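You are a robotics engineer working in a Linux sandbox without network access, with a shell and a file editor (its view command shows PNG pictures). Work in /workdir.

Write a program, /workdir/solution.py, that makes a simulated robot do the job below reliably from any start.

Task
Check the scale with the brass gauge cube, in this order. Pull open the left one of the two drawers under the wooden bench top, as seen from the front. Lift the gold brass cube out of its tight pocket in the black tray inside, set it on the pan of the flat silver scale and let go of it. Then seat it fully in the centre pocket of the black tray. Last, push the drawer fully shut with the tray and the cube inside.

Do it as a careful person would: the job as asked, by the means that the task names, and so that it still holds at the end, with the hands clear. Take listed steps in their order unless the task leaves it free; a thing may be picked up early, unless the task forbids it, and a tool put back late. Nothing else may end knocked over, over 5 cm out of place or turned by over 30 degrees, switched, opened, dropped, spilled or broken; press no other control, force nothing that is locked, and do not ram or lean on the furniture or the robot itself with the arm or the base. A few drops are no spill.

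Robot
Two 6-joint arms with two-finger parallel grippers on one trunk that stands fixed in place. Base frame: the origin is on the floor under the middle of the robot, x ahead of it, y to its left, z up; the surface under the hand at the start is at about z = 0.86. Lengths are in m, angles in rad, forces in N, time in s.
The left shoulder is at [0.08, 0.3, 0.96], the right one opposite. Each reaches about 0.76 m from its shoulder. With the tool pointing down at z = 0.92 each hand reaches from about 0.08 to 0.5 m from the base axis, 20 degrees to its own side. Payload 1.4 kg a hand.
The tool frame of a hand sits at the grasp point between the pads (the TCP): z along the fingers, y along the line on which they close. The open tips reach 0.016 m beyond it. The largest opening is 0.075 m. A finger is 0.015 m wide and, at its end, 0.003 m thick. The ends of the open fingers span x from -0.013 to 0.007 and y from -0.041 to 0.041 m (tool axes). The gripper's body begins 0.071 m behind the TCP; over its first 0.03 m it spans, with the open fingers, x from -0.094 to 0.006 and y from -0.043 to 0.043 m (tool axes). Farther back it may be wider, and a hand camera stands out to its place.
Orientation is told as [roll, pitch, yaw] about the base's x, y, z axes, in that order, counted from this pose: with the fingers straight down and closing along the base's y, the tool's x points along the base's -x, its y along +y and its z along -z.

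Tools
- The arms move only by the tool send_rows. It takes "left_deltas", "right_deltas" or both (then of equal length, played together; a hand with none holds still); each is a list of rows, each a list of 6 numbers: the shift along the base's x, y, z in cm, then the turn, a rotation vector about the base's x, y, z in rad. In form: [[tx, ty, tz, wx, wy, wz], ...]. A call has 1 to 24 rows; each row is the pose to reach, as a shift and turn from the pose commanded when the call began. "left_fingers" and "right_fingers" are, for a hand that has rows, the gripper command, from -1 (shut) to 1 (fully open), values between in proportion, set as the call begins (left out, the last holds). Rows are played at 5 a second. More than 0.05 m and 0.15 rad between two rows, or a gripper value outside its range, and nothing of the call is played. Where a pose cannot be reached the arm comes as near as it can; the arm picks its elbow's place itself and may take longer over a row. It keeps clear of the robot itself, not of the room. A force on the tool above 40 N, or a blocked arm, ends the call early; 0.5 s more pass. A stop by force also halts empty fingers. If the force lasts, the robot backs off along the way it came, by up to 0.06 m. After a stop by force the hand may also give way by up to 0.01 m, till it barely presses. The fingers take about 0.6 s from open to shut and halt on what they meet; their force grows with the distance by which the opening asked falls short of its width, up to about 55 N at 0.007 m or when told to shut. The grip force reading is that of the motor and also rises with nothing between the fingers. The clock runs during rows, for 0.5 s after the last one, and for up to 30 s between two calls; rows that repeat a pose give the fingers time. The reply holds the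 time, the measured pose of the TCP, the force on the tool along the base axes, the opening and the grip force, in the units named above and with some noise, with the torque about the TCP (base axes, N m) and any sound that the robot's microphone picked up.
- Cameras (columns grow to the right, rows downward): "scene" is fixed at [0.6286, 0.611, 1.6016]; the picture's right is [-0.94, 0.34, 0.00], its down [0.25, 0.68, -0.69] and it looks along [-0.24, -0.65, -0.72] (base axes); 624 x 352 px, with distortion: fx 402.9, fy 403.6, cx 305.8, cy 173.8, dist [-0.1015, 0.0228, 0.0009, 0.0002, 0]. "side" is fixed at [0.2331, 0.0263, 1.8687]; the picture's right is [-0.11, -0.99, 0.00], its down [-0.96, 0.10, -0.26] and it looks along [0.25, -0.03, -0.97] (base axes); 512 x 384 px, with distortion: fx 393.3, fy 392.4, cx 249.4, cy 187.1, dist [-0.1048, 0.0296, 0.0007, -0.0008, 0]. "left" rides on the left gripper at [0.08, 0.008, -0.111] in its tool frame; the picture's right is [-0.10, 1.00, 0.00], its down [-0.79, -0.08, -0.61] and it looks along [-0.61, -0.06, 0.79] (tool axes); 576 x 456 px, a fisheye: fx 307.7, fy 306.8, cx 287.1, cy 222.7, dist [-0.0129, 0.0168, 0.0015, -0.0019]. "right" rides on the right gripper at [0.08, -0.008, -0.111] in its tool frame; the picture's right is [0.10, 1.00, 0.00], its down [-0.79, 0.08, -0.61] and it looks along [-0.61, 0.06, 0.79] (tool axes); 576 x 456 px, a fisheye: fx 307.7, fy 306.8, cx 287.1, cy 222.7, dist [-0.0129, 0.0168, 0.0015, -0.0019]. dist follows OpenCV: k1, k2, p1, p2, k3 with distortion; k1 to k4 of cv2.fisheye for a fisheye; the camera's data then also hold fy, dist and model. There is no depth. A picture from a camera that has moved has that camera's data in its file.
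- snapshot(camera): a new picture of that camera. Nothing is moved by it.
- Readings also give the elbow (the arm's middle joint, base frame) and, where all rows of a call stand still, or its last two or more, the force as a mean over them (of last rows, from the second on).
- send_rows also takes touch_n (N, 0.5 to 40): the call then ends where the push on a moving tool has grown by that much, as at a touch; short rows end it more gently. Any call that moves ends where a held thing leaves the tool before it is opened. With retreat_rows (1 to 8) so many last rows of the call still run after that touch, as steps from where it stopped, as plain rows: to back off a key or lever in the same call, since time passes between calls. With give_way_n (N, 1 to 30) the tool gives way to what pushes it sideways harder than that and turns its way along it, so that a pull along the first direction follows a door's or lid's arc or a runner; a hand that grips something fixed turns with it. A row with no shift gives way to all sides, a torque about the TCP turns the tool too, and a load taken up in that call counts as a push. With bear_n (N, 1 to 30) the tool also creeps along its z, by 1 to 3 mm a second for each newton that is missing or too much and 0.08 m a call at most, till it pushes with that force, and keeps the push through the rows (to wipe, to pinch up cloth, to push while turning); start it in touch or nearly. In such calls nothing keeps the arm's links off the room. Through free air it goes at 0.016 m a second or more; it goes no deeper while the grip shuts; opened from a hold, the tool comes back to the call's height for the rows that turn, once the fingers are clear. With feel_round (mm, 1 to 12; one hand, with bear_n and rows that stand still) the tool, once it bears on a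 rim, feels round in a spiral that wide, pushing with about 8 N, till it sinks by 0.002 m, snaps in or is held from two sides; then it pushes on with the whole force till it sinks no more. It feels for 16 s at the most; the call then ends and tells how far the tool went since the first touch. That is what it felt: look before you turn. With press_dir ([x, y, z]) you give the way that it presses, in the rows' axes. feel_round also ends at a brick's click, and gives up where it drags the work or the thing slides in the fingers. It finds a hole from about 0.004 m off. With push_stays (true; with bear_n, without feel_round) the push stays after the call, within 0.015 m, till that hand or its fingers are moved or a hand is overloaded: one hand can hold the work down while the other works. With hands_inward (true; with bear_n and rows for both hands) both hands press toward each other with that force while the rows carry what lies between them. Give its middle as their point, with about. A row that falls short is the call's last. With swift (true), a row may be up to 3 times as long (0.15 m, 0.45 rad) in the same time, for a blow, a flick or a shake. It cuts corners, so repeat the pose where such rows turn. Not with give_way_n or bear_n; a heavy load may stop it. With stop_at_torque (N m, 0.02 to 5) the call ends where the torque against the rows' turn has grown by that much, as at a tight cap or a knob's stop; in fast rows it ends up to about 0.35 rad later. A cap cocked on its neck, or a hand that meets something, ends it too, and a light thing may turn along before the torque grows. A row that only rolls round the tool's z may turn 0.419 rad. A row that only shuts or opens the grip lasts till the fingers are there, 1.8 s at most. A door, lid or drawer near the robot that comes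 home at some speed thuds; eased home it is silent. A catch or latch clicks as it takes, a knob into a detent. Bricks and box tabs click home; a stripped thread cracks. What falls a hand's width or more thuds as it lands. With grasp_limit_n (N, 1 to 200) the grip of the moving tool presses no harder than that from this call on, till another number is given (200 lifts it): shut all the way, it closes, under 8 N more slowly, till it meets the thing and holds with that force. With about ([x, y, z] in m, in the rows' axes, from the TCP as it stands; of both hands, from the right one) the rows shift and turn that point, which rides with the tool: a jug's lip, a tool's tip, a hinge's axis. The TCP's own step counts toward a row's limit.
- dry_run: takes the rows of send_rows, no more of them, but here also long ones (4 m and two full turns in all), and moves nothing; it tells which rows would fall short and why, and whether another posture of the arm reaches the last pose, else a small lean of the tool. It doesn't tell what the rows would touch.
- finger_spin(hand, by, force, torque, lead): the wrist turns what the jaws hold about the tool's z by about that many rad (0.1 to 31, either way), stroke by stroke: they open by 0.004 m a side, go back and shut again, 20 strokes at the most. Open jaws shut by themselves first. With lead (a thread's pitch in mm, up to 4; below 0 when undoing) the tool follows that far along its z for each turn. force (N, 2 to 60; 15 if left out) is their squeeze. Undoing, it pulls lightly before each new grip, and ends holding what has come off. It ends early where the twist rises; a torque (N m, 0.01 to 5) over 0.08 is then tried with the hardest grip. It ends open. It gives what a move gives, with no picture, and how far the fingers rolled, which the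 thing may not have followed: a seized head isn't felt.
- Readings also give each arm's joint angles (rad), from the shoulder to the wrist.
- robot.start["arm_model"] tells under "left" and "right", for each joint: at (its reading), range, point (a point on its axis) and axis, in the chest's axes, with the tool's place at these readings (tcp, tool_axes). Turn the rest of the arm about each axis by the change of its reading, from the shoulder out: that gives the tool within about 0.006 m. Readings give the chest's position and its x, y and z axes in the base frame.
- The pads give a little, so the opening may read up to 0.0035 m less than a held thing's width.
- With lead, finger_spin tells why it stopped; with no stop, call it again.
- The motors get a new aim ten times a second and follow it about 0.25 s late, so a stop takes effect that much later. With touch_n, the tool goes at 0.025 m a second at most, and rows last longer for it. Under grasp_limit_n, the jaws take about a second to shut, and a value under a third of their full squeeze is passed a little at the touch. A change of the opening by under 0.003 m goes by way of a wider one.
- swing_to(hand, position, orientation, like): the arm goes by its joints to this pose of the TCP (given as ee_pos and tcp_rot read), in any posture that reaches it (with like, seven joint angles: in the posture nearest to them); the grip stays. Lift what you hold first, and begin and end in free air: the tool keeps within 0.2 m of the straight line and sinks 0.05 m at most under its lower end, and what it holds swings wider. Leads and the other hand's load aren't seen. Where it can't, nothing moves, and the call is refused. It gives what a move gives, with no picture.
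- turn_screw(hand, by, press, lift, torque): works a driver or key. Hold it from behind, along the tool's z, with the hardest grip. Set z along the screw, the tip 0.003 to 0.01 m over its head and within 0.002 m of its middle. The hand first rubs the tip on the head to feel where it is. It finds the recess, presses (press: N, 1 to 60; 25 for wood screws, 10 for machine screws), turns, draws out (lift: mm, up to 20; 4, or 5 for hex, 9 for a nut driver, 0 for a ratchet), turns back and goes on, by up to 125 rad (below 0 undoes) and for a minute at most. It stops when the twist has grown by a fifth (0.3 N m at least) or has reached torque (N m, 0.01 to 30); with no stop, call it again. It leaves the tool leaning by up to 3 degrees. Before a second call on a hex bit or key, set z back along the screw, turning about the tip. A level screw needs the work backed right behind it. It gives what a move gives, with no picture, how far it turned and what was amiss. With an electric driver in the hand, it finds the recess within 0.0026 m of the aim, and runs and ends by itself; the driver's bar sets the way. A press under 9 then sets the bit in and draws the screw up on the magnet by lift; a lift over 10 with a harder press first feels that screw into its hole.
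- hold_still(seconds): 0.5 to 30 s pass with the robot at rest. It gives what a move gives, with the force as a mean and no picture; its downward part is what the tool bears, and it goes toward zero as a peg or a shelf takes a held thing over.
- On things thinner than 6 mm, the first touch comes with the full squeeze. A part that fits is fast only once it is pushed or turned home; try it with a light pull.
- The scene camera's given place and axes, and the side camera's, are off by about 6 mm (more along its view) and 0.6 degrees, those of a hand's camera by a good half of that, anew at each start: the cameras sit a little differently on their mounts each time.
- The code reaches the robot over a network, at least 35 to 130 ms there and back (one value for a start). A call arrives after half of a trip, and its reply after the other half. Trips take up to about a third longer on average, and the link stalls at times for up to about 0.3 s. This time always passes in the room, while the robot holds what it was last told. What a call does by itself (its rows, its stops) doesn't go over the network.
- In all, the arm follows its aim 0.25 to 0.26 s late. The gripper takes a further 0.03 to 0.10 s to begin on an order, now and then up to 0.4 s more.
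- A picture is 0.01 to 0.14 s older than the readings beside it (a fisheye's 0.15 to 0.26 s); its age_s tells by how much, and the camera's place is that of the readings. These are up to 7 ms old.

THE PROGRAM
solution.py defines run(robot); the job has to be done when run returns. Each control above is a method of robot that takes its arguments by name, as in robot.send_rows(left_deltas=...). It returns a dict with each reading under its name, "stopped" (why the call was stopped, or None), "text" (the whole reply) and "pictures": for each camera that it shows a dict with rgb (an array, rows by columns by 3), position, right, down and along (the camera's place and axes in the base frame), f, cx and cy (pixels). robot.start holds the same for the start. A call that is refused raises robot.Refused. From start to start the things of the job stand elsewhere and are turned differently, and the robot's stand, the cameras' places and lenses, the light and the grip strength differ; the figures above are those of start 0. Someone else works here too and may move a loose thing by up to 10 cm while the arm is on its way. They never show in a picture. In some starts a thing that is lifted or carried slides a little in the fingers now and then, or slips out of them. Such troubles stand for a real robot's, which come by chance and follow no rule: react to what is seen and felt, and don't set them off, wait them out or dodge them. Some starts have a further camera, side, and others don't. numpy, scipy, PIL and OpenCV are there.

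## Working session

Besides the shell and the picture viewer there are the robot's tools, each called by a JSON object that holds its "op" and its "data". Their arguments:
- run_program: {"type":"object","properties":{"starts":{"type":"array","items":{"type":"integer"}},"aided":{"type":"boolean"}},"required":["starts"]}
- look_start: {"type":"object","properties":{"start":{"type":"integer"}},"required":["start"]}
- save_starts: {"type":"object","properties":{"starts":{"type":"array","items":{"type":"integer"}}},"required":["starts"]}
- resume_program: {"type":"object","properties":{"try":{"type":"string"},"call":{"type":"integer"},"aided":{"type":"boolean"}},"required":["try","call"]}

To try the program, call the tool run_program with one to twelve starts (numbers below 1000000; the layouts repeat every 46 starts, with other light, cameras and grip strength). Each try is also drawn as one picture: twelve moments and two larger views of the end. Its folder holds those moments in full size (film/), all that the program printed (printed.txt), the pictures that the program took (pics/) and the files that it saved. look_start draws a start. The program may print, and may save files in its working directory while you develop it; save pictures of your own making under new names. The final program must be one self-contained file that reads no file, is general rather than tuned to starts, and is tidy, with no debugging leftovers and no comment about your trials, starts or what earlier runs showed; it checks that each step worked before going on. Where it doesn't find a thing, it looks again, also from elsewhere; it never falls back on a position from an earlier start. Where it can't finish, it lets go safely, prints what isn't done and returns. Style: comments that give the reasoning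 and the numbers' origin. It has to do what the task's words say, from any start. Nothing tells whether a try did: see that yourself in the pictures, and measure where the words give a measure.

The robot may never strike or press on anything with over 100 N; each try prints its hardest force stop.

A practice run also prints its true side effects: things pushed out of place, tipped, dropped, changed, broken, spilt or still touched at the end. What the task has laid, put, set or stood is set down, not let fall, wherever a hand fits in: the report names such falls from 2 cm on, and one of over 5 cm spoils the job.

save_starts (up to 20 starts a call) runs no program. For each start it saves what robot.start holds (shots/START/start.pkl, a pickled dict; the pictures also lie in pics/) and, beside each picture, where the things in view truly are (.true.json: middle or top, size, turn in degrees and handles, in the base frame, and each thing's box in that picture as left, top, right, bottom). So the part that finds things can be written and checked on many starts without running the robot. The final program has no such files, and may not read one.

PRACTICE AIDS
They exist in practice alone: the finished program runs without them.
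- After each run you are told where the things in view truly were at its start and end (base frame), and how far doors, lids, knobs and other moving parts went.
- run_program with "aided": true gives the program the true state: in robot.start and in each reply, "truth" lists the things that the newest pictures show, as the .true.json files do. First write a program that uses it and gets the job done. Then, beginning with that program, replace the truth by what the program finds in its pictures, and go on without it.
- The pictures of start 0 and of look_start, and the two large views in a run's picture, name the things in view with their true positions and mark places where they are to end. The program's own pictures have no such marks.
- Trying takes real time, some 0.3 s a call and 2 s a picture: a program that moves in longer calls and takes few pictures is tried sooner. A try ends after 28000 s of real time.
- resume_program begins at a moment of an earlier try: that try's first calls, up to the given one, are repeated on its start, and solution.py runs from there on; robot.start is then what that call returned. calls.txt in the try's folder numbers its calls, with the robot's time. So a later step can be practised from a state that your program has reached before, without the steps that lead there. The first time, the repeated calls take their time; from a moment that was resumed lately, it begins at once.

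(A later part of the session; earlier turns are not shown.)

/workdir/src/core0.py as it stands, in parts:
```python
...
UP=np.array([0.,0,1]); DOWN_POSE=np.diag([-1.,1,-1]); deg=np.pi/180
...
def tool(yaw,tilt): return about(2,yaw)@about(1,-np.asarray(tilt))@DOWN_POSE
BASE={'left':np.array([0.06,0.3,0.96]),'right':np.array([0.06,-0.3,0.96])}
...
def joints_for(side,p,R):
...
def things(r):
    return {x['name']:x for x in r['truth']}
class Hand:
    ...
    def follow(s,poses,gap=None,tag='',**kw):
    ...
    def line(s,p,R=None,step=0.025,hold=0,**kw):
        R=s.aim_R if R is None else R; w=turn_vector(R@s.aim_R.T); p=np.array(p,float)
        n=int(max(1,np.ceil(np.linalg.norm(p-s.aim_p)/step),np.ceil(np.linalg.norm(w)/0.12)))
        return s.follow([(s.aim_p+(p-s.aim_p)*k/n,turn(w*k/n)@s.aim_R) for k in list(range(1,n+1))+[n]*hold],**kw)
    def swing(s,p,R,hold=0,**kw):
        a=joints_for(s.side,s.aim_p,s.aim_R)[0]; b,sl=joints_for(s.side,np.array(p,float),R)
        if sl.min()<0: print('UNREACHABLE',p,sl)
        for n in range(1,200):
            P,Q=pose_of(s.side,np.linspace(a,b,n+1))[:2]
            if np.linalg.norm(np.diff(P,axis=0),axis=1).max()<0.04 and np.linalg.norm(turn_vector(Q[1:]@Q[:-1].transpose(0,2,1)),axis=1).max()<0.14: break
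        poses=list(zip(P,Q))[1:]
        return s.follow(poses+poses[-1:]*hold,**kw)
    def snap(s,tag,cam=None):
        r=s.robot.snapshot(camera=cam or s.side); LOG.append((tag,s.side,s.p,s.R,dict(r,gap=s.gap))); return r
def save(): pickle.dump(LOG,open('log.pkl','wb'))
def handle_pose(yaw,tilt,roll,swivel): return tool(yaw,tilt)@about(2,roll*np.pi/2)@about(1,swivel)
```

View /workdir/pics/a.png

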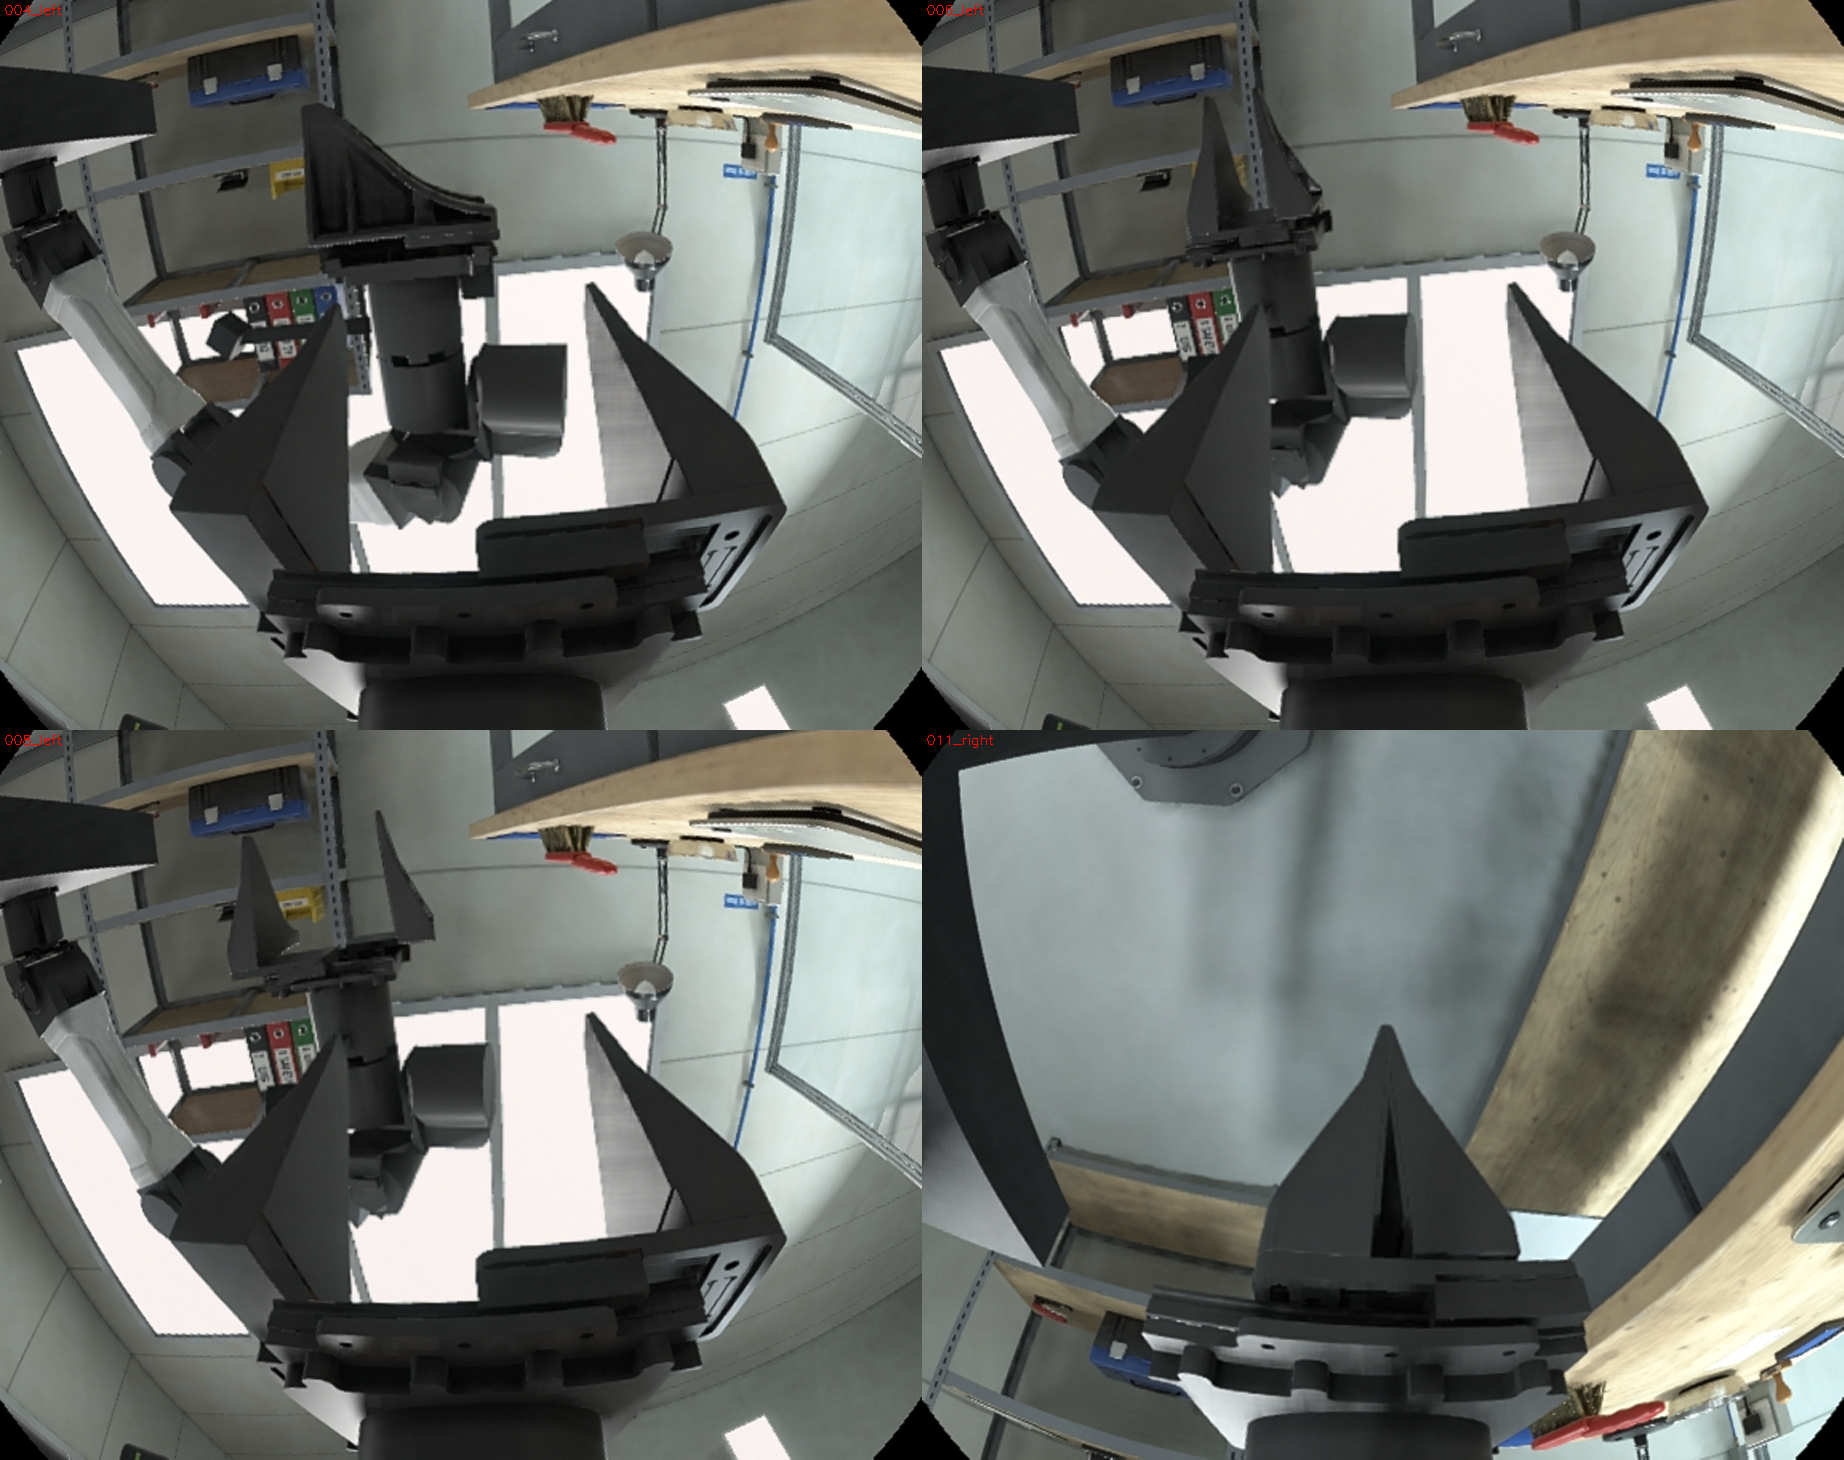

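```bash
cd /workdir; cat > src/exp1.py <<'E'
def slack_of(side,P,R):
    q,sl=joints_for(side,P,R); sl[...,2]-=0.3
    return sl.min(-1)
def plan_pull(H,yaw,u,v,D=0.38):
    best=[]
    ds=np.linspace(0,D,20)
    for h,roll,sw,dv,t0,t1 in itertools.product(BASE,(1,-1),range(-30,31,10),(-0.02,0,0.02),(62,68,74,80),(25,35,45,55)):
        ts=(t0+(t1-t0)*ds/D)*deg
        R=handle_pose(yaw,ts,roll,sw*deg); P=H+dv*v-ds[:,None]*u
        m=slack_of(h,P,R).min()
        best.append((min(m,0.35)-0.002*abs(sw)-2*abs(dv)-0.001*abs(t0-68)-0.001*abs(t1-40),h,roll,sw,dv,t0,t1,P,R))
    best.sort(key=lambda x:-x[0]); print(best[0][:7]); return best[0]
def park(h):
    sg=1 if h.side=='left' else -1
    h.swing([0.26,sg*0.42,1.10],tool(sg*0.5,35*deg))
def look_pose(side,target,dist,yaws,tilts):
    best=None
    for y in yaws:
        for t in tilts:
            R=tool(y,t*deg); cam=target-dist*(R@np.array([-0.33,0,0.944])); p=cam-R@np.array([0.08,0,-0.111])
            m=min(slack_of(side,p,R),0.3)-0.002*abs(t-tilts[0])-0.05*abs(y-yaws[0])
            if best is None or m>best[0]: best=(m,p,R)
    return best
def run(robot):
    hands={s:Hand(robot,s) for s in BASE}
    d=things(robot.start)['left inspection bench drawer']
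    H=np.array(d['handles'][0]); u=-np.array(d['axis']); u/=np.linalg.norm(u); yaw=np.arctan2(u[1],u[0]); v=np.cross(UP,u)
    try:
        for s,y in (('left',-25),('right',20)):
            h=hands[s]
            if h.p[2]<0.98: h.line(h.p+[-0.05,0,0.13],tool(0,15*deg),tag='rise')
            h.swing([0.31,BASE[s][1],1.08],tool(y*deg,45*deg),tag='survey'); h.snap('survey')
        _,s,roll,sw,dv,t0,t1,P,R=plan_pull(H,yaw,u,v)
        h=hands[s]; o=hands['left' if s=='right' else 'right']; park(o)
        back=-0.94*u+0.34*UP
        h.swing(P[0]+0.16*back,R[0],gap=0.05,tag='pre0'); h.snap('handle0')
        h.line(P[0]+0.06*back,tag='pre1'); h.snap('handle1')
        h.line(P[0]-(h.p-h.aim_p)*[0,0,1],step=0.01,tag='at'); h.snap('handle2')
        h.line(h.aim_p,gap=0,hold=2,tag='shut')
        h.follow([(P[0]+(p-P[0])*k,r) for p,r,k in [(P[1],R[0],0.3),(P[1],R[0],0.6)]]+list(zip(P,R))[1:],tag='pull')
        h.line(h.aim_p,gap=0.035,hold=2,tag='open')
        h.line(h.aim_p-0.06*h.aim_R[:,2],tag='back'); r=h.snap('handle3')
        h.line(h.aim_p+0.12*UP,tag='rise')
        park(h)
        r=h.snap('fixed','scene'); T=things(r); r=h.snap('fixed','side'); T.update(things(r))
        for n in T:
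            if 'cube' in n or 'tray' in n:
                c=np.array(T[n].get('centre',T[n].get('top')))-np.array(T['left inspection bench drawer']['handles'][0]); print('REL',n,round(c@u,3),round(c@v,3),round(c[2],3),T[n]['yaw']-round(yaw/deg),T[n]['size'])
        C=np.array(T['black sample tray']['centre'])
        ys=[yaw,yaw+np.pi/2,yaw-np.pi/2]
        c={s:look_pose(s,C,0.27,ys,[10,0,20,30]) for s in BASE}; s=max(c,key=lambda s:c[s][0]+0.05*(s=='right')); h=hands[s]
        h.swing(c[s][1]+0.05*UP,c[s][2],gap=0.075,tag='over'); h.snap('tray0')
        h.line(c[s][1]-0.04*UP,tag='over'); h.snap('tray1')
        h.line(c[s][1]+0.09*UP,tag='up')
        C=H+0.124*u-0.184*v; C[2]=0.878
        s2='left' if C[1]>0.1 else 'right'
        if s2!=s: park(h)
        h=hands[s2]; w=C-BASE[s2]; az=np.arctan2(w[1],w[0])
        c=look_pose(s2,C,0.30,[az],[45,55,35])
        h.swing(c[1],c[2],tag='scale'); h.snap('scale')
    finally: save()
E
cat src/core0.py src/exp1.py > solution.py
```

```text
(no output)
```

{"op": "run_program", "data": {"starts": [0,15,20,7], "aided": true}}

```text
start 0: the program crashed; ended at 31 s after 22 calls; force stops 0; side effects: brass cube was dragged, not carried; picture: runs/008_start0/film.png
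truly, at the start (base frame, m): left inspection bench drawer middle [0.851, -0.167, 0.737], slid to 0.0 (shut 0.0, open 0.445); parts scale pan top [0.684, -0.26, 0.878], turned -135.0 degrees; parts scale tare button middle [0.572, -0.226, 0.879], slid to -0.0 (shut 0.0, open 0.002); hand brush middle [0.318, -0.502, 0.899], turned -132.0 degrees; parts scale middle [0.672, -0.247, 0.869], turned -135.0 degrees; inspection card middle [0.537, -0.636, 0.86], turned -131.0 degrees; right inspection bench drawer middle [0.35, -0.667, 0.737], slid to 0.0 (shut 0.0, open 0.445)
truly, at the end (base frame, m): left inspection bench drawer middle [0.581, 0.104, 0.737], slid to 0.3824 (shut 0.0, open 0.445); brass cube middle [0.483, -0.07, 0.727], turned -135.0 degrees; parts scale pan top [0.684, -0.26, 0.878], turned -135.0 degrees; black sample tray middle centre pocket top [0.542, -0.07, 0.715], turned -135.0 degrees; hand brush middle [0.318, -0.502, 0.899], turned -132.0 degrees; parts scale tare button middle [0.572, -0.226, 0.879], slid to -0.0 (shut 0.0, open 0.002); inspection card middle [0.537, -0.636, 0.86], turned -131.0 degrees; right inspection bench drawer middle [0.35, -0.667, 0.737], slid to 0.0 (shut 0.0, open 0.445)
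truly, parts that move: left inspection bench drawer slides from 0 (shut) to 445 (open) mm: 0 at the start, 0 to 382.4 on the way, 382.4 at the end; parts scale tare button slides from 0 (shut) to 2 (open) mm: -0 at the start, -0 to -0 on the way, -0 at the end; right inspection bench drawer slides from 0 (shut) to 445 (open) mm: 0 at the start, 0 to 0 on the way, 0 at the end
3] gap=0.0752 0.1 q=[ 0.2  -0.49  1.68  1.04 -0.43 -0.48] 
r rise t=5.8 p=[ 0.3466 -0.2995  1.0107] err=[-1.   0.1 -4.1] [-0.2  0.5  0.2] F=[5.6 0.5 2.5] gap=0.075 0.2 q=[ 0.   -0.01  1.46  1.2  -0.   -0.  ] 
r survey t=7.4 p=[ 0.3088 -0.2989  1.0794] err=[-1.2  1.1 -0.6] [-0.2  0.4 -0.1] F=[1.5 0.3 3.7] gap=0.075 0.1 q=[-0.16 -0.52  1.7   1.01  0.35  0.38] 
(np.float64(0.2036985895524433), 'left', -1, -20, -0.02, 74, 25)
r  t=9.9 p=[ 0.2608 -0.4185  1.0983] err=[ 0.8  1.5 -1.7] [-0.  -0.   0.3] F=[-0.4  0.3 -2.4] gap=0.075 0.0 q=[-0.55 -0.43  1.5   1.22  0.03  0.04] 
l pre0 t=13.6 p=[0.592  0.0619 0.8142] err=[-1.5 -0.3  1.8] [ 0.3  0.1 -0.1] F=[-2.2  1.7  3.6] gap=0.0501 0.0 q=[-0.32  0.98  1.69 -1.07 -0.1   1.44] 
l pre1 t=15.1 p=[ 0.6609 -0.0042  0.7851] err=[0.9 0.1 6.7] [ 0.1 -0.7 -0.2] F=[-8.4  3.8  5.6] gap=0.0501 0.0 q=[-0.4   1.28  1.13 -0.83 -0.03  1.46] 
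l at t=17.3 p=[ 0.7019 -0.0441  0.7578] err=[2.  0.  6.5] [ 0.2 -0.7 -0.2] F=[-13.6   6.8   6.8] gap=0.0501 0.1 q=[-0.43  1.57  0.58 -0.57  0.01  1.47] 
l shut t=19.0 p=[ 0.7068 -0.048   0.7762] err=[ 6.9 -3.9 24.9] [-3.7 -2.4  0.2] F=[-3.6  1.1  2.9] gap=0.0103 55.2 q=[-0.44  1.57  0.56 -0.6   0.01  1.52] 
l pull t=23.8 p=[0.4393 0.2252 0.7559] err=[ 8.1  0.6 -2.1] [-2.  -1.2  2.7] F=[ 6.7  0.8 -1.7] gap=0.0109 54.7 q=[-0.1   0.51  2.12 -0.3   0.01  1.02] 
l open t=25.2 p=[0.4312 0.2249 0.7529] err=[ 0.   0.3 -5.1] [-0.4  0.5  0.8] F=[ 3.7  0.2 -4.9] gap=0.0346 0.0 q=[-0.11  0.51  2.11 -0.26  0.02  0.99] 
l back t=26.4 p=[0.4018 0.2278 0.8079] err=[ 2.   0.9 -1.2] [-0.2  0.1  0.5] F=[ 3.2  1.1 -2. ] gap=0.0346 0.0 q=[-0.11  0.22  2.21 -0.08  0.02  0.98] 
l rise t=28.1 p=[0.3979 0.2274 0.9239] err=[-1.9  0.5 -5.2] [-0.2  0.7  0.4] F=[ 0.4  0.8 -1.6] gap=0.0346 0.0 q=[-0.12 -0.07  1.96  0.47  0.02  0.98] 
l  t=30.3 p=[0.2606 0.4209 1.0975] err=[ 0.6  0.9 -2.5] [-0.2  0.3 -0.1] F=[ 1.  -1.9 -2.7] gap=0.0346 0.0 q=[ 0.56 -0.42  1.5   1.22 -0.03 -0.05] 
REL brass cube 0.247 -0.192 -0.031 -90.0 [0.025, 0.025, 0.025]
REL black sample tray middle centre pocket 0.289 -0.151 -0.043 -90.0 [0.028, 0.028]
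Traceback (most recent call last):
  File "solution.py", line 127, in run
    C=np.array(T['black sample tray']['centre'])
               ~^^^^^^^^^^^^^^^^^^^^^
KeyError: 'black sample tray'

start 15: the program crashed; ended at 27 s after 20 calls; force stops 0; side effects: brass cube was dragged, not carried; picture: runs/008_start15/film.png
truly, at the start (base frame, m): left inspection bench drawer middle [0.886, -0.131, 0.737], slid to 0.0 (shut 0.0, open 0.445); parts scale pan top [0.72, -0.225, 0.878], turned -135.0 degrees; hand brush middle [0.353, -0.467, 0.899], turned -132.0 degrees; parts scale tare button middle [0.607, -0.19, 0.879], slid to -0.0 (shut 0.0, open 0.002)
truly, at the end (base frame, m): left inspection bench drawer middle [0.625, 0.13, 0.737], slid to 0.3698 (shut 0.0, open 0.445); brass cube middle [0.578, -0.094, 0.727], turned -135.0 degrees; parts scale pan top [0.72, -0.225, 0.878], turned -135.0 degrees; black sample tray middle centre pocket top [0.637, -0.094, 0.715], turned -135.0 degrees; hand brush middle [0.353, -0.467, 0.899], turned -132.0 degrees; inspection card middle [0.573, -0.601, 0.86], turned -131.0 degrees; right inspection bench drawer middle [0.386, -0.632, 0.737], slid to 0.0 (shut 0.0, open 0.445); microfibre cloth middle [0.166, -0.777, 0.863]
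truly, parts that move: left inspection bench drawer slides from 0 (shut) to 445 (open) mm: 0 at the start, 0 to 369.8 on the way, 369.8 at the end; parts scale tare button slides from 0 (shut) to 2 (open) mm: -0 at the start, -0 to -0 on the way, -0 at the end; right inspection bench drawer slides from 0 (shut) to 445 (open) mm: 0 at the start, 0 to 0 on the way, 0 at the end
-0.8] gap=0.075 0.1 q=[ 0.2  -0.49  1.67  1.05 -0.43 -0.49] 
r survey t=4.2 p=[ 0.3095 -0.2989  1.0812] err=[-0.5  1.1  1.2] [-0.   0.6 -0.3] F=[2.5 2.  4. ] gap=0.0751 0.0 q=[-0.16 -0.51  1.69  1.02  0.35  0.38] 
(np.float64(0.003488708830653986), 'left', -1, -30, -0.02, 74, 35)
r  t=6.8 p=[ 0.2609 -0.419   1.0992] err=[ 0.9  1.  -0.8] [-0.  -0.3  0.6] F=[ 0.9  1.9 -1.7] gap=0.0751 0.1 q=[-0.55 -0.43  1.5   1.22  0.04  0.05] 
l pre0 t=10.4 p=[0.6284 0.1002 0.813 ] err=[-1.1  2.   0.6] [ 0.4  0.3 -0.3] F=[-1.1  0.5  2.1] gap=0.0501 0.0 q=[-0.27  1.02  1.61 -1.05  0.02  1.43] 
l pre1 t=11.8 p=[0.6976 0.0331 0.7865] err=[1.6 1.4 8.1] [ 0.1 -0.7 -0.3] F=[-8.1  3.6  5.7] gap=0.0501 0.0 q=[-0.36  1.32  1.03 -0.79  0.11  1.45] 
l at t=13.9 p=[ 0.7376 -0.0069  0.7577] err=[1.7 1.2 7.8] [ 0.1 -0.8 -0.3] F=[-15.4   6.6   7.4] gap=0.0501 0.1 q=[-0.4   1.66  0.39 -0.49  0.15  1.46] 
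l shut t=15.5 p=[ 0.741  -0.0099  0.7711] err=[ 5.1 -1.8 21.2] [-1.2 -3.3 -0.2] F=[-8.2  3.7  4.1] gap=0.0111 52.3 q=[-0.4   1.67  0.37 -0.53  0.15  1.46] 
l pull t=20.3 p=[0.4822 0.262  0.7649] err=[15.   1.4  6.9] [ 1.1 -3.8 -0.2] F=[ 5.9 -0.2 -5.6] gap=0.0115 52.0 q=[-0.02  0.59  2.18 -0.72  0.03  0.95] 
l open t=21.9 p=[0.4825 0.2622 0.7647] err=[15.3  1.6  6.7] [ 1.3 -3.9 -0.3] F=[-0.3  0.4 -0.3] gap=0.035 0.1 q=[-0.02  0.6   2.18 -0.72  0.03  0.94] ["left hand out of reach, approached as far as the arm can: row 1 (row 1: the arm can't take that pose from this posture; short by 0.0 m and 0.07 rad)"]
l back t=23.0 p=[0.4264 0.2608 0.799 ] err=[ 1.5  0.4 -1.6] [ 1.1 -3.9 -0.4] F=[ 3.7  1.  -5. ] gap=0.035 0.0 q=[-0.02  0.33  2.42 -0.69  0.03  0.95] 
l rise t=24.6 p=[0.4228 0.2615 0.9152] err=[-2.1  1.1 -5.4] [ 1.2 -3.3 -0.3] F=[-0.6 -0.5 -3.3] gap=0.035 0.0 q=[-0.02 -0.14  2.24 -0.03  0.03  0.95] 
l  t=27.0 p=[0.2615 0.4202 1.0978] err=[ 1.5  0.2 -2.2] [-0.3 -2.8 -2.2] F=[-0.3  0.6 -4. ] gap=0.035 0.2 q=[ 0.59 -0.46  1.54  1.18 -0.1  -0.09] 
REL brass cube 0.319 -0.192 -0.031 -90.0 [0.025, 0.025, 0.025]
REL black sample tray middle centre pocket 0.361 -0.15 -0.043 -90.0 [0.028, 0.028]
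Traceback (most recent call last):
  File "solution.py", line 127, in run
    C=np.array(T['black sample tray']['centre'])
               ~^^^^^^^^^^^^^^^^^^^^^
KeyError: 'black sample tray'

start 20: the program crashed; ended at 31 s after 20 calls; force stops 0; side effects: brass cube was dragged, not carried; picture: runs/008_start20/film.png
truly, at the start (base frame, m): left inspection bench drawer middle [0.851, -0.237, 0.737], slid to 0.0 (shut 0.0, open 0.445); parts scale pan top [0.684, -0.331, 0.878], turned -135.0 degrees; hand brush middle [0.318, -0.573, 0.899], turned -132.0 degrees; right inspection bench drawer middle [0.35, -0.738, 0.737], slid to 0.0 (shut 0.0, open 0.445); inspection card middle [0.537, -0.707, 0.86], turned -131.0 degrees; parts scale tare button middle [0.572, -0.296, 0.879], slid to -0.0 (shut 0.0, open 0.002); microfibre cloth middle [0.131, -0.883, 0.863]
truly, at the end (base frame, m): left inspection bench drawer middle [0.606, 0.008, 0.737], slid to 0.3465 (shut 0.0, open 0.445); brass cube middle [0.524, -0.182, 0.727], turned -135.0 degrees; parts scale pan top [0.684, -0.331, 0.878], turned -135.0 degrees; black sample tray middle centre pocket top [0.584, -0.182, 0.715], turned -135.0 degrees; hand brush middle [0.318, -0.573, 0.899], turned -132.0 degrees; parts scale tare button middle [0.572, -0.296, 0.879], slid to -0.0 (shut 0.0, open 0.002)
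truly, parts that move: left inspection bench drawer slides from 0 (shut) to 445 (open) mm: 0 at the start, 0 to 346.5 on the way, 346.5 at the end; right inspection bench drawer slides from 0 (shut) to 445 (open) mm: 0 at the start, 0 to 0 on the way, 0 at the end; parts scale tare button slides from 0 (shut) to 2 (open) mm: -0 at the start, -0 to -0 on the way, -0 at the end
l survey t=2.0 p=[0.3092 0.2999 1.0809] err=[-0.8 -0.1  0.9] [0.4 0.4 0.5] F=[1.  1.1 3.2] gap=0.0749 0.1 q=[ 0.2  -0.49  1.67  1.05 -0.42 -0.48] 
r survey t=4.1 p=[ 0.3096 -0.3033  1.0805] err=[-0.4 -3.3  0.5] [-0.5  0.5 -0.2] F=[ 1.6 -1.9  5.5] gap=0.0748 0.0 q=[-0.18 -0.51  1.69  1.02  0.36  0.4 ] 
(np.float64(0.07827087598865161), 'right', -1, -30, -0.02, 68, 25)
l  t=6.9 p=[0.2609 0.4183 1.0983] err=[ 0.9 -1.7 -1.7] [-0.1 -0.2 -0.6] F=[-1.3 -1.9 -5.3] gap=0.0749 0.0 q=[ 0.55 -0.43  1.51  1.22 -0.04 -0.05] 
r pre0 t=10.9 p=[ 0.5935 -0.007   0.8147] err=[-0.   0.8  2.3] [0.5 0.1 0.1] F=[-6.9 -7.6  4. ] gap=0.0499 0.1 q=[ 0.75  1.2   0.96 -0.27 -0.9   0.91] 
r pre1 t=12.3 p=[ 0.6598 -0.0723  0.7842] err=[-0.2  2.   5.8] [ 0.5 -0.5 -0.2] F=[-0.4 -0.6  0.5] gap=0.0499 0.0 q=[ 0.59  1.34  0.84 -0.39 -0.76  1.04] 
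r at t=14.4 p=[ 0.7    -0.1123  0.7603] err=[0.1 1.8 8.1] [ 0.7 -1.  -0.3] F=[-0.4 -1.2  0.1] gap=0.0499 0.0 q=[ 0.49  1.48  0.65 -0.39 -0.67  1.09] 
r shut t=16.0 p=[ 0.7034 -0.1129  0.7681] err=[ 3.5  1.2 15.9] [ 1.1 -2.7 -0.9] F=[-4.9 -3.6  3.8] gap=0.0113 50.9 q=[ 0.49  1.48  0.64 -0.41 -0.69  1.09] 
r pull t=21.0 p=[0.4525 0.1496 0.7623] err=[21.3 -5.   4.3] [ 0.3 -3.5 -1.1] F=[ -3.1 -12.5  -1.8] gap=0.0114 51.5 q=[ 1.    1.3   0.5   0.57 -0.53  0.04] 
r open t=22.5 p=[0.439  0.1514 0.7589] err=[ 7.8 -3.2  0.9] [-0.5 -1.7 -0.6] F=[-3.6 -7.8  0.6] gap=0.0353 0.7 q=[ 1.01  1.31  0.49  0.62 -0.52  0.02] 
r back t=23.8 p=[0.397  0.1468 0.7992] err=[ 2.6 -2.1 -5.9] [-1.  -0.5 -0.2] F=[ 6.  13.3 -1.4] gap=0.0352 0.1 q=[ 1.07  1.11  0.71  0.65 -0.53 -0.04] 
r rise t=25.6 p=[0.3963 0.147  0.929 ] err=[ 1.9 -1.9  3.9] [-0.2 -0.6 -0.2] F=[ 0.1 -2.1  0.1] gap=0.0352 0.1 q=[ 1.07  1.08  0.24  1.13 -0.53 -0.05] 
r  t=30.9 p=[ 0.2621 -0.4213  1.1013] err=[ 2.1 -1.3  1.3] [-0.4 -0.   0.2] F=[2.1 0.6 3.1] gap=0.0352 0.0 q=[-0.55 -0.42  1.49  1.22  0.03  0.05] 
REL brass cube 0.27 -0.192 -0.031 -90.0 [0.025, 0.025, 0.025]
REL black sample tray middle centre pocket 0.313 -0.15 -0.043 -90.0 [0.028, 0.028]
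Traceback (most recent call last):
  File "solution.py", line 127, in run
    C=np.array(T['black sample tray']['centre'])
               ~^^^^^^^^^^^^^^^^^^^^^
KeyError: 'black sample tray'

start 7: the program crashed; ended at 30 s after 21 calls; force stops 0; side effects: brass cube was dragged, not carried; picture: runs/008_start7/film.png
truly, at the start (base frame, m): left inspection bench drawer middle [0.869, 0.334, 0.737], slid to 0.0 (shut 0.0, open 0.445); parts scale pan top [0.818, 0.15, 0.878], turned -90.0 degrees; hand brush middle [0.73, -0.28, 0.899], turned -87.0 degrees
truly, at the end (base frame, m): left inspection bench drawer middle [0.506, 0.334, 0.737], slid to 0.3636 (shut 0.0, open 0.445); brass cube middle [0.564, 0.142, 0.727], turned -90.0 degrees; parts scale pan top [0.818, 0.15, 0.878], turned -90.0 degrees; black sample tray middle centre pocket top [0.606, 0.184, 0.715], turned -90.0 degrees
truly, parts that move: left inspection bench drawer slides from 0 (shut) to 445 (open) mm: 0 at the start, 0 to 363.6 on the way, 363.6 at the end; parts scale tare button slides from 0 (shut) to 2 (open) mm: -0 at the start, -0 to -0 on the way, -0 at the end
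[ 1.4 -0.1  3.3] gap=0.0747 0.0 q=[ 0.21 -0.48  1.67  1.05 -0.43 -0.49] 
r rise t=4.3 p=[ 0.3488 -0.2943  1.0082] err=[ 1.2  3.  -6.6] [0.2 1.  0.5] F=[ 2.  -0.4 -1.2] gap=0.0751 0.0 q=[ 0.02  0.01  1.45  1.2   0.   -0.01] 
r survey t=6.0 p=[ 0.3113 -0.2999  1.0793] err=[ 1.3  0.1 -0.7] [-0.1  0.5 -0.2] F=[2.2 2.4 3. ] gap=0.0751 0.0 q=[-0.17 -0.51  1.7   1.01  0.35  0.38] 
(np.float64(0.23040199322259985), 'left', -1, 30, 0.02, 68, 25)
r  t=8.7 p=[ 0.2619 -0.4198  1.0977] err=[ 1.9  0.2 -2.3] [0.1 0.1 0.6] F=[ 0.6  1.  -0.4] gap=0.0751 0.1 q=[-0.55 -0.42  1.5   1.22  0.04  0.05] 
l pre0 t=12.2 p=[0.5251 0.354  0.8143] err=[-0.5  0.   1.9] [ 0.4 -0.1 -0.3] F=[-1.6 -0.8  1.6] gap=0.0501 0.1 q=[ 0.46  0.88  1.82 -0.78 -0.94  1.27] 
l pre1 t=13.8 p=[0.6187 0.3545 0.7829] err=[-0.9  0.5  4.5] [ 0.4 -0.8 -0.5] F=[-6.9 -2.3  4.2] gap=0.0501 0.1 q=[ 0.38  1.16  1.33 -0.65 -0.87  1.35] 
l at t=16.0 p=[0.6779 0.3545 0.76  ] err=[1.9 0.5 6.5] [ 0.3 -0.8 -0.5] F=[-10.   -2.6   5.8] gap=0.0501 0.0 q=[ 0.34  1.4   0.89 -0.47 -0.84  1.38] 
l shut t=17.8 p=[0.6782 0.3547 0.7586] err=[2.2 0.7 5.1] [ 1.  -1.2 -0.3] F=[-2.   1.2  1.8] gap=0.0112 54.1 q=[ 0.34  1.4   0.9  -0.48 -0.83  1.37] 
l pull t=22.6 p=[0.3132 0.355  0.7644] err=[17.2  1.   6.4] [ 1.5 -7.5 -3.1] F=[ 5.3 -3.9 -0.7] gap=0.0118 54.3 q=[ 0.74  0.6   2.16  0.16 -0.73  0.61] 
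l open t=24.1 p=[0.3032 0.3559 0.7633] err=[7.2 1.9 5.3] [ 0.1 -2.7 -0.7] F=[ 0.4 -1.4  1.2] gap=0.0349 0.9 q=[ 0.76  0.59  2.16  0.22 -0.69  0.64] 
l back t=25.4 p=[0.2741 0.3807 0.8034] err=[ 0.1 -3.3 -1.7] [-0.9  0.3  0. ] F=[-0.1 -0.9 -0.6] gap=0.0349 0.1 q=[ 0.9   0.47  2.1   0.56 -0.65  0.49] 
l rise t=27.2 p=[0.2738 0.3817 0.9239] err=[-0.2 -2.3 -1.2] [-0.8  0.2  0.2] F=[ 1.4  0.2 -3.2] gap=0.0349 0.0 q=[ 0.9   0.13  1.93  1.07 -0.65  0.49] 
l  t=30.0 p=[0.2588 0.4221 1.0965] err=[-1.2  2.1 -3.5] [-0.7  0.   0.4] F=[-2.5  0.3 -3.7] gap=0.0349 0.1 q=[ 0.57 -0.43  1.51  1.22 -0.05 -0.05] 
REL brass cube 0.252 -0.192 -0.031 -90.0 [0.025, 0.025, 0.025]
REL black sample tray middle centre pocket 0.294 -0.15 -0.043 -90.0 [0.028, 0.028]
Traceback (most recent call last):
  File "solution.py", line 127, in run
    C=np.array(T['black sample tray']['centre'])
               ~^^^^^^^^^^^^^^^^^^^^^
KeyError: 'black sample tray'
```

```bash
cd /workdir; ls runs; for r in runs/*_start{0,15,20,7}; do echo $r; cut -c1-220 $r/printed.txt; done
```

```text
004_start1
005_start1
006_start2
007_start6
008_start0
008_start15
008_start20
008_start7
runs/008_start0
l rise t=1.8 p=[0.3484 0.2983 1.0116] err=[-0.8 -0.9 -4.4] [-0.3  1.1 -0.2] F=[-1.5 -0.4 -2.9] gap=0.0752 0.2 q=[-0.    0.01  1.43  1.21 -0.    0.  ] 
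l survey t=3.6 p=[0.3093 0.2995 1.0799] err=[-0.7 -0.5 -0.1] [0.1 0.4 0.2] F=[ 1.7 -1.   2.3] gap=0.0752 0.1 q=[ 0.2  -0.49  1.68  1.04 -0.43 -0.48] 
r rise t=5.8 p=[ 0.3466 -0.2995  1.0107] err=[-1.   0.1 -4.1] [-0.2  0.5  0.2] F=[5.6 0.5 2.5] gap=0.075 0.2 q=[ 0.   -0.01  1.46  1.2  -0.   -0.  ] 
r survey t=7.4 p=[ 0.3088 -0.2989  1.0794] err=[-1.2  1.1 -0.6] [-0.2  0.4 -0.1] F=[1.5 0.3 3.7] gap=0.075 0.1 q=[-0.16 -0.52  1.7   1.01  0.35  0.38] 
(np.float64(0.2036985895524433), 'left', -1, -20, -0.02, 74, 25)
r  t=9.9 p=[ 0.2608 -0.4185  1.0983] err=[ 0.8  1.5 -1.7] [-0.  -0.   0.3] F=[-0.4  0.3 -2.4] gap=0.075 0.0 q=[-0.55 -0.43  1.5   1.22  0.03  0.04] 
l pre0 t=13.6 p=[0.592  0.0619 0.8142] err=[-1.5 -0.3  1.8] [ 0.3  0.1 -0.1] F=[-2.2  1.7  3.6] gap=0.0501 0.0 q=[-0.32  0.98  1.69 -1.07 -0.1   1.44] 
l pre1 t=15.1 p=[ 0.6609 -0.0042  0.7851] err=[0.9 0.1 6.7] [ 0.1 -0.7 -0.2] F=[-8.4  3.8  5.6] gap=0.0501 0.0 q=[-0.4   1.28  1.13 -0.83 -0.03  1.46] 
l at t=17.3 p=[ 0.7019 -0.0441  0.7578] err=[2.  0.  6.5] [ 0.2 -0.7 -0.2] F=[-13.6   6.8   6.8] gap=0.0501 0.1 q=[-0.43  1.57  0.58 -0.57  0.01  1.47] 
l shut t=19.0 p=[ 0.7068 -0.048   0.7762] err=[ 6.9 -3.9 24.9] [-3.7 -2.4  0.2] F=[-3.6  1.1  2.9] gap=0.0103 55.2 q=[-0.44  1.57  0.56 -0.6   0.01  1.52] 
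l pull t=23.8 p=[0.4393 0.2252 0.7559] err=[ 8.1  0.6 -2.1] [-2.  -1.2  2.7] F=[ 6.7  0.8 -1.7] gap=0.0109 54.7 q=[-0.1   0.51  2.12 -0.3   0.01  1.02] 
l open t=25.2 p=[0.4312 0.2249 0.7529] err=[ 0.   0.3 -5.1] [-0.4  0.5  0.8] F=[ 3.7  0.2 -4.9] gap=0.0346 0.0 q=[-0.11  0.51  2.11 -0.26  0.02  0.99] 
l back t=26.4 p=[0.4018 0.2278 0.8079] err=[ 2.   0.9 -1.2] [-0.2  0.1  0.5] F=[ 3.2  1.1 -2. ] gap=0.0346 0.0 q=[-0.11  0.22  2.21 -0.08  0.02  0.98] 
l rise t=28.1 p=[0.3979 0.2274 0.9239] err=[-1.9  0.5 -5.2] [-0.2  0.7  0.4] F=[ 0.4  0.8 -1.6] gap=0.0346 0.0 q=[-0.12 -0.07  1.96  0.47  0.02  0.98] 
l  t=30.3 p=[0.2606 0.4209 1.0975] err=[ 0.6  0.9 -2.5] [-0.2  0.3 -0.1] F=[ 1.  -1.9 -2.7] gap=0.0346 0.0 q=[ 0.56 -0.42  1.5   1.22 -0.03 -0.05] 
REL brass cube 0.247 -0.192 -0.031 -90.0 [0.025, 0.025, 0.025]
REL black sample tray middle centre pocket 0.289 -0.151 -0.043 -90.0 [0.028, 0.028]
Traceback (most recent call last):
  File "solution.py", line 127, in run
    C=np.array(T['black sample tray']['centre'])
               ~^^^^^^^^^^^^^^^^^^^^^
KeyError: 'black sample tray'
runs/008_start15
l survey t=2.0 p=[0.3096 0.3002 1.0809] err=[-0.4  0.2  0.9] [0.3 0.5 0.2] F=[ 1.1 -1.8 -0.8] gap=0.075 0.1 q=[ 0.2  -0.49  1.67  1.05 -0.43 -0.49] 
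r survey t=4.2 p=[ 0.3095 -0.2989  1.0812] err=[-0.5  1.1  1.2] [-0.   0.6 -0.3] F=[2.5 2.  4. ] gap=0.0751 0.0 q=[-0.16 -0.51  1.69  1.02  0.35  0.38] 
(np.float64(0.003488708830653986), 'left', -1, -30, -0.02, 74, 35)
r  t=6.8 p=[ 0.2609 -0.419   1.0992] err=[ 0.9  1.  -0.8] [-0.  -0.3  0.6] F=[ 0.9  1.9 -1.7] gap=0.0751 0.1 q=[-0.55 -0.43  1.5   1.22  0.04  0.05] 
l pre0 t=10.4 p=[0.6284 0.1002 0.813 ] err=[-1.1  2.   0.6] [ 0.4  0.3 -0.3] F=[-1.1  0.5  2.1] gap=0.0501 0.0 q=[-0.27  1.02  1.61 -1.05  0.02  1.43] 
l pre1 t=11.8 p=[0.6976 0.0331 0.7865] err=[1.6 1.4 8.1] [ 0.1 -0.7 -0.3] F=[-8.1  3.6  5.7] gap=0.0501 0.0 q=[-0.36  1.32  1.03 -0.79  0.11  1.45] 
l at t=13.9 p=[ 0.7376 -0.0069  0.7577] err=[1.7 1.2 7.8] [ 0.1 -0.8 -0.3] F=[-15.4   6.6   7.4] gap=0.0501 0.1 q=[-0.4   1.66  0.39 -0.49  0.15  1.46] 
l shut t=15.5 p=[ 0.741  -0.0099  0.7711] err=[ 5.1 -1.8 21.2] [-1.2 -3.3 -0.2] F=[-8.2  3.7  4.1] gap=0.0111 52.3 q=[-0.4   1.67  0.37 -0.53  0.15  1.46] 
l pull t=20.3 p=[0.4822 0.262  0.7649] err=[15.   1.4  6.9] [ 1.1 -3.8 -0.2] F=[ 5.9 -0.2 -5.6] gap=0.0115 52.0 q=[-0.02  0.59  2.18 -0.72  0.03  0.95] 
l open t=21.9 p=[0.4825 0.2622 0.7647] err=[15.3  1.6  6.7] [ 1.3 -3.9 -0.3] F=[-0.3  0.4 -0.3] gap=0.035 0.1 q=[-0.02  0.6   2.18 -0.72  0.03  0.94] ["left hand out of reach, approached as far as the arm can: row 1 (row
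l back t=23.0 p=[0.4264 0.2608 0.799 ] err=[ 1.5  0.4 -1.6] [ 1.1 -3.9 -0.4] F=[ 3.7  1.  -5. ] gap=0.035 0.0 q=[-0.02  0.33  2.42 -0.69  0.03  0.95] 
l rise t=24.6 p=[0.4228 0.2615 0.9152] err=[-2.1  1.1 -5.4] [ 1.2 -3.3 -0.3] F=[-0.6 -0.5 -3.3] gap=0.035 0.0 q=[-0.02 -0.14  2.24 -0.03  0.03  0.95] 
l  t=27.0 p=[0.2615 0.4202 1.0978] err=[ 1.5  0.2 -2.2] [-0.3 -2.8 -2.2] F=[-0.3  0.6 -4. ] gap=0.035 0.2 q=[ 0.59 -0.46  1.54  1.18 -0.1  -0.09] 
REL brass cube 0.319 -0.192 -0.031 -90.0 [0.025, 0.025, 0.025]
REL black sample tray middle centre pocket 0.361 -0.15 -0.043 -90.0 [0.028, 0.028]
Traceback (most recent call last):
  File "solution.py", line 127, in run
    C=np.array(T['black sample tray']['centre'])
               ~^^^^^^^^^^^^^^^^^^^^^
KeyError: 'black sample tray'
runs/008_start20
l survey t=2.0 p=[0.3092 0.2999 1.0809] err=[-0.8 -0.1  0.9] [0.4 0.4 0.5] F=[1.  1.1 3.2] gap=0.0749 0.1 q=[ 0.2  -0.49  1.67  1.05 -0.42 -0.48] 
r survey t=4.1 p=[ 0.3096 -0.3033  1.0805] err=[-0.4 -3.3  0.5] [-0.5  0.5 -0.2] F=[ 1.6 -1.9  5.5] gap=0.0748 0.0 q=[-0.18 -0.51  1.69  1.02  0.36  0.4 ] 
(np.float64(0.07827087598865161), 'right', -1, -30, -0.02, 68, 25)
l  t=6.9 p=[0.2609 0.4183 1.0983] err=[ 0.9 -1.7 -1.7] [-0.1 -0.2 -0.6] F=[-1.3 -1.9 -5.3] gap=0.0749 0.0 q=[ 0.55 -0.43  1.51  1.22 -0.04 -0.05] 
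r pre0 t=10.9 p=[ 0.5935 -0.007   0.8147] err=[-0.   0.8  2.3] [0.5 0.1 0.1] F=[-6.9 -7.6  4. ] gap=0.0499 0.1 q=[ 0.75  1.2   0.96 -0.27 -0.9   0.91] 
r pre1 t=12.3 p=[ 0.6598 -0.0723  0.7842] err=[-0.2  2.   5.8] [ 0.5 -0.5 -0.2] F=[-0.4 -0.6  0.5] gap=0.0499 0.0 q=[ 0.59  1.34  0.84 -0.39 -0.76  1.04] 
r at t=14.4 p=[ 0.7    -0.1123  0.7603] err=[0.1 1.8 8.1] [ 0.7 -1.  -0.3] F=[-0.4 -1.2  0.1] gap=0.0499 0.0 q=[ 0.49  1.48  0.65 -0.39 -0.67  1.09] 
r shut t=16.0 p=[ 0.7034 -0.1129  0.7681] err=[ 3.5  1.2 15.9] [ 1.1 -2.7 -0.9] F=[-4.9 -3.6  3.8] gap=0.0113 50.9 q=[ 0.49  1.48  0.64 -0.41 -0.69  1.09] 
r pull t=21.0 p=[0.4525 0.1496 0.7623] err=[21.3 -5.   4.3] [ 0.3 -3.5 -1.1] F=[ -3.1 -12.5  -1.8] gap=0.0114 51.5 q=[ 1.    1.3   0.5   0.57 -0.53  0.04] 
r open t=22.5 p=[0.439  0.1514 0.7589] err=[ 7.8 -3.2  0.9] [-0.5 -1.7 -0.6] F=[-3.6 -7.8  0.6] gap=0.0353 0.7 q=[ 1.01  1.31  0.49  0.62 -0.52  0.02] 
r back t=23.8 p=[0.397  0.1468 0.7992] err=[ 2.6 -2.1 -5.9] [-1.  -0.5 -0.2] F=[ 6.  13.3 -1.4] gap=0.0352 0.1 q=[ 1.07  1.11  0.71  0.65 -0.53 -0.04] 
r rise t=25.6 p=[0.3963 0.147  0.929 ] err=[ 1.9 -1.9  3.9] [-0.2 -0.6 -0.2] F=[ 0.1 -2.1  0.1] gap=0.0352 0.1 q=[ 1.07  1.08  0.24  1.13 -0.53 -0.05] 
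r  t=30.9 p=[ 0.2621 -0.4213  1.1013] err=[ 2.1 -1.3  1.3] [-0.4 -0.   0.2] F=[2.1 0.6 3.1] gap=0.0352 0.0 q=[-0.55 -0.42  1.49  1.22  0.03  0.05] 
REL brass cube 0.27 -0.192 -0.031 -90.0 [0.025, 0.025, 0.025]
REL black sample tray middle centre pocket 0.313 -0.15 -0.043 -90.0 [0.028, 0.028]
Traceback (most recent call last):
  File "solution.py", line 127, in run
    C=np.array(T['black sample tray']['centre'])
               ~^^^^^^^^^^^^^^^^^^^^^
KeyError: 'black sample tray'
runs/008_start7
l survey t=2.3 p=[0.3103 0.301  1.0805] err=[0.3 1.  0.5] [0.4 0.5 0.1] F=[ 1.4 -0.1  3.3] gap=0.0747 0.0 q=[ 0.21 -0.48  1.67  1.05 -0.43 -0.49] 
r rise t=4.3 p=[ 0.3488 -0.2943  1.0082] err=[ 1.2  3.  -6.6] [0.2 1.  0.5] F=[ 2.  -0.4 -1.2] gap=0.0751 0.0 q=[ 0.02  0.01  1.45  1.2   0.   -0.01] 
r survey t=6.0 p=[ 0.3113 -0.2999  1.0793] err=[ 1.3  0.1 -0.7] [-0.1  0.5 -0.2] F=[2.2 2.4 3. ] gap=0.0751 0.0 q=[-0.17 -0.51  1.7   1.01  0.35  0.38] 
(np.float64(0.23040199322259985), 'left', -1, 30, 0.02, 68, 25)
r  t=8.7 p=[ 0.2619 -0.4198  1.0977] err=[ 1.9  0.2 -2.3] [0.1 0.1 0.6] F=[ 0.6  1.  -0.4] gap=0.0751 0.1 q=[-0.55 -0.42  1.5   1.22  0.04  0.05] 
l pre0 t=12.2 p=[0.5251 0.354  0.8143] err=[-0.5  0.   1.9] [ 0.4 -0.1 -0.3] F=[-1.6 -0.8  1.6] gap=0.0501 0.1 q=[ 0.46  0.88  1.82 -0.78 -0.94  1.27] 
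l pre1 t=13.8 p=[0.6187 0.3545 0.7829] err=[-0.9  0.5  4.5] [ 0.4 -0.8 -0.5] F=[-6.9 -2.3  4.2] gap=0.0501 0.1 q=[ 0.38  1.16  1.33 -0.65 -0.87  1.35] 
l at t=16.0 p=[0.6779 0.3545 0.76  ] err=[1.9 0.5 6.5] [ 0.3 -0.8 -0.5] F=[-10.   -2.6   5.8] gap=0.0501 0.0 q=[ 0.34  1.4   0.89 -0.47 -0.84  1.38] 
l shut t=17.8 p=[0.6782 0.3547 0.7586] err=[2.2 0.7 5.1] [ 1.  -1.2 -0.3] F=[-2.   1.2  1.8] gap=0.0112 54.1 q=[ 0.34  1.4   0.9  -0.48 -0.83  1.37] 
l pull t=22.6 p=[0.3132 0.355  0.7644] err=[17.2  1.   6.4] [ 1.5 -7.5 -3.1] F=[ 5.3 -3.9 -0.7] gap=0.0118 54.3 q=[ 0.74  0.6   2.16  0.16 -0.73  0.61] 
l open t=24.1 p=[0.3032 0.3559 0.7633] err=[7.2 1.9 5.3] [ 0.1 -2.7 -0.7] F=[ 0.4 -1.4  1.2] gap=0.0349 0.9 q=[ 0.76  0.59  2.16  0.22 -0.69  0.64] 
l back t=25.4 p=[0.2741 0.3807 0.8034] err=[ 0.1 -3.3 -1.7] [-0.9  0.3  0. ] F=[-0.1 -0.9 -0.6] gap=0.0349 0.1 q=[ 0.9   0.47  2.1   0.56 -0.65  0.49] 
l rise t=27.2 p=[0.2738 0.3817 0.9239] err=[-0.2 -2.3 -1.2] [-0.8  0.2  0.2] F=[ 1.4  0.2 -3.2] gap=0.0349 0.0 q=[ 0.9   0.13  1.93  1.07 -0.65  0.49] 
l  t=30.0 p=[0.2588 0.4221 1.0965] err=[-1.2  2.1 -3.5] [-0.7  0.   0.4] F=[-2.5  0.3 -3.7] gap=0.0349 0.1 q=[ 0.57 -0.43  1.51  1.22 -0.05 -0.05] 
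REL brass cube 0.252 -0.192 -0.031 -90.0 [0.025, 0.025, 0.025]
REL black sample tray middle centre pocket 0.294 -0.15 -0.043 -90.0 [0.028, 0.028]
Traceback (most recent call last):
  File "solution.py", line 127, in run
    C=np.array(T['black sample tray']['centre'])
               ~^^^^^^^^^^^^^^^^^^^^^
KeyError: 'black sample tray'
```

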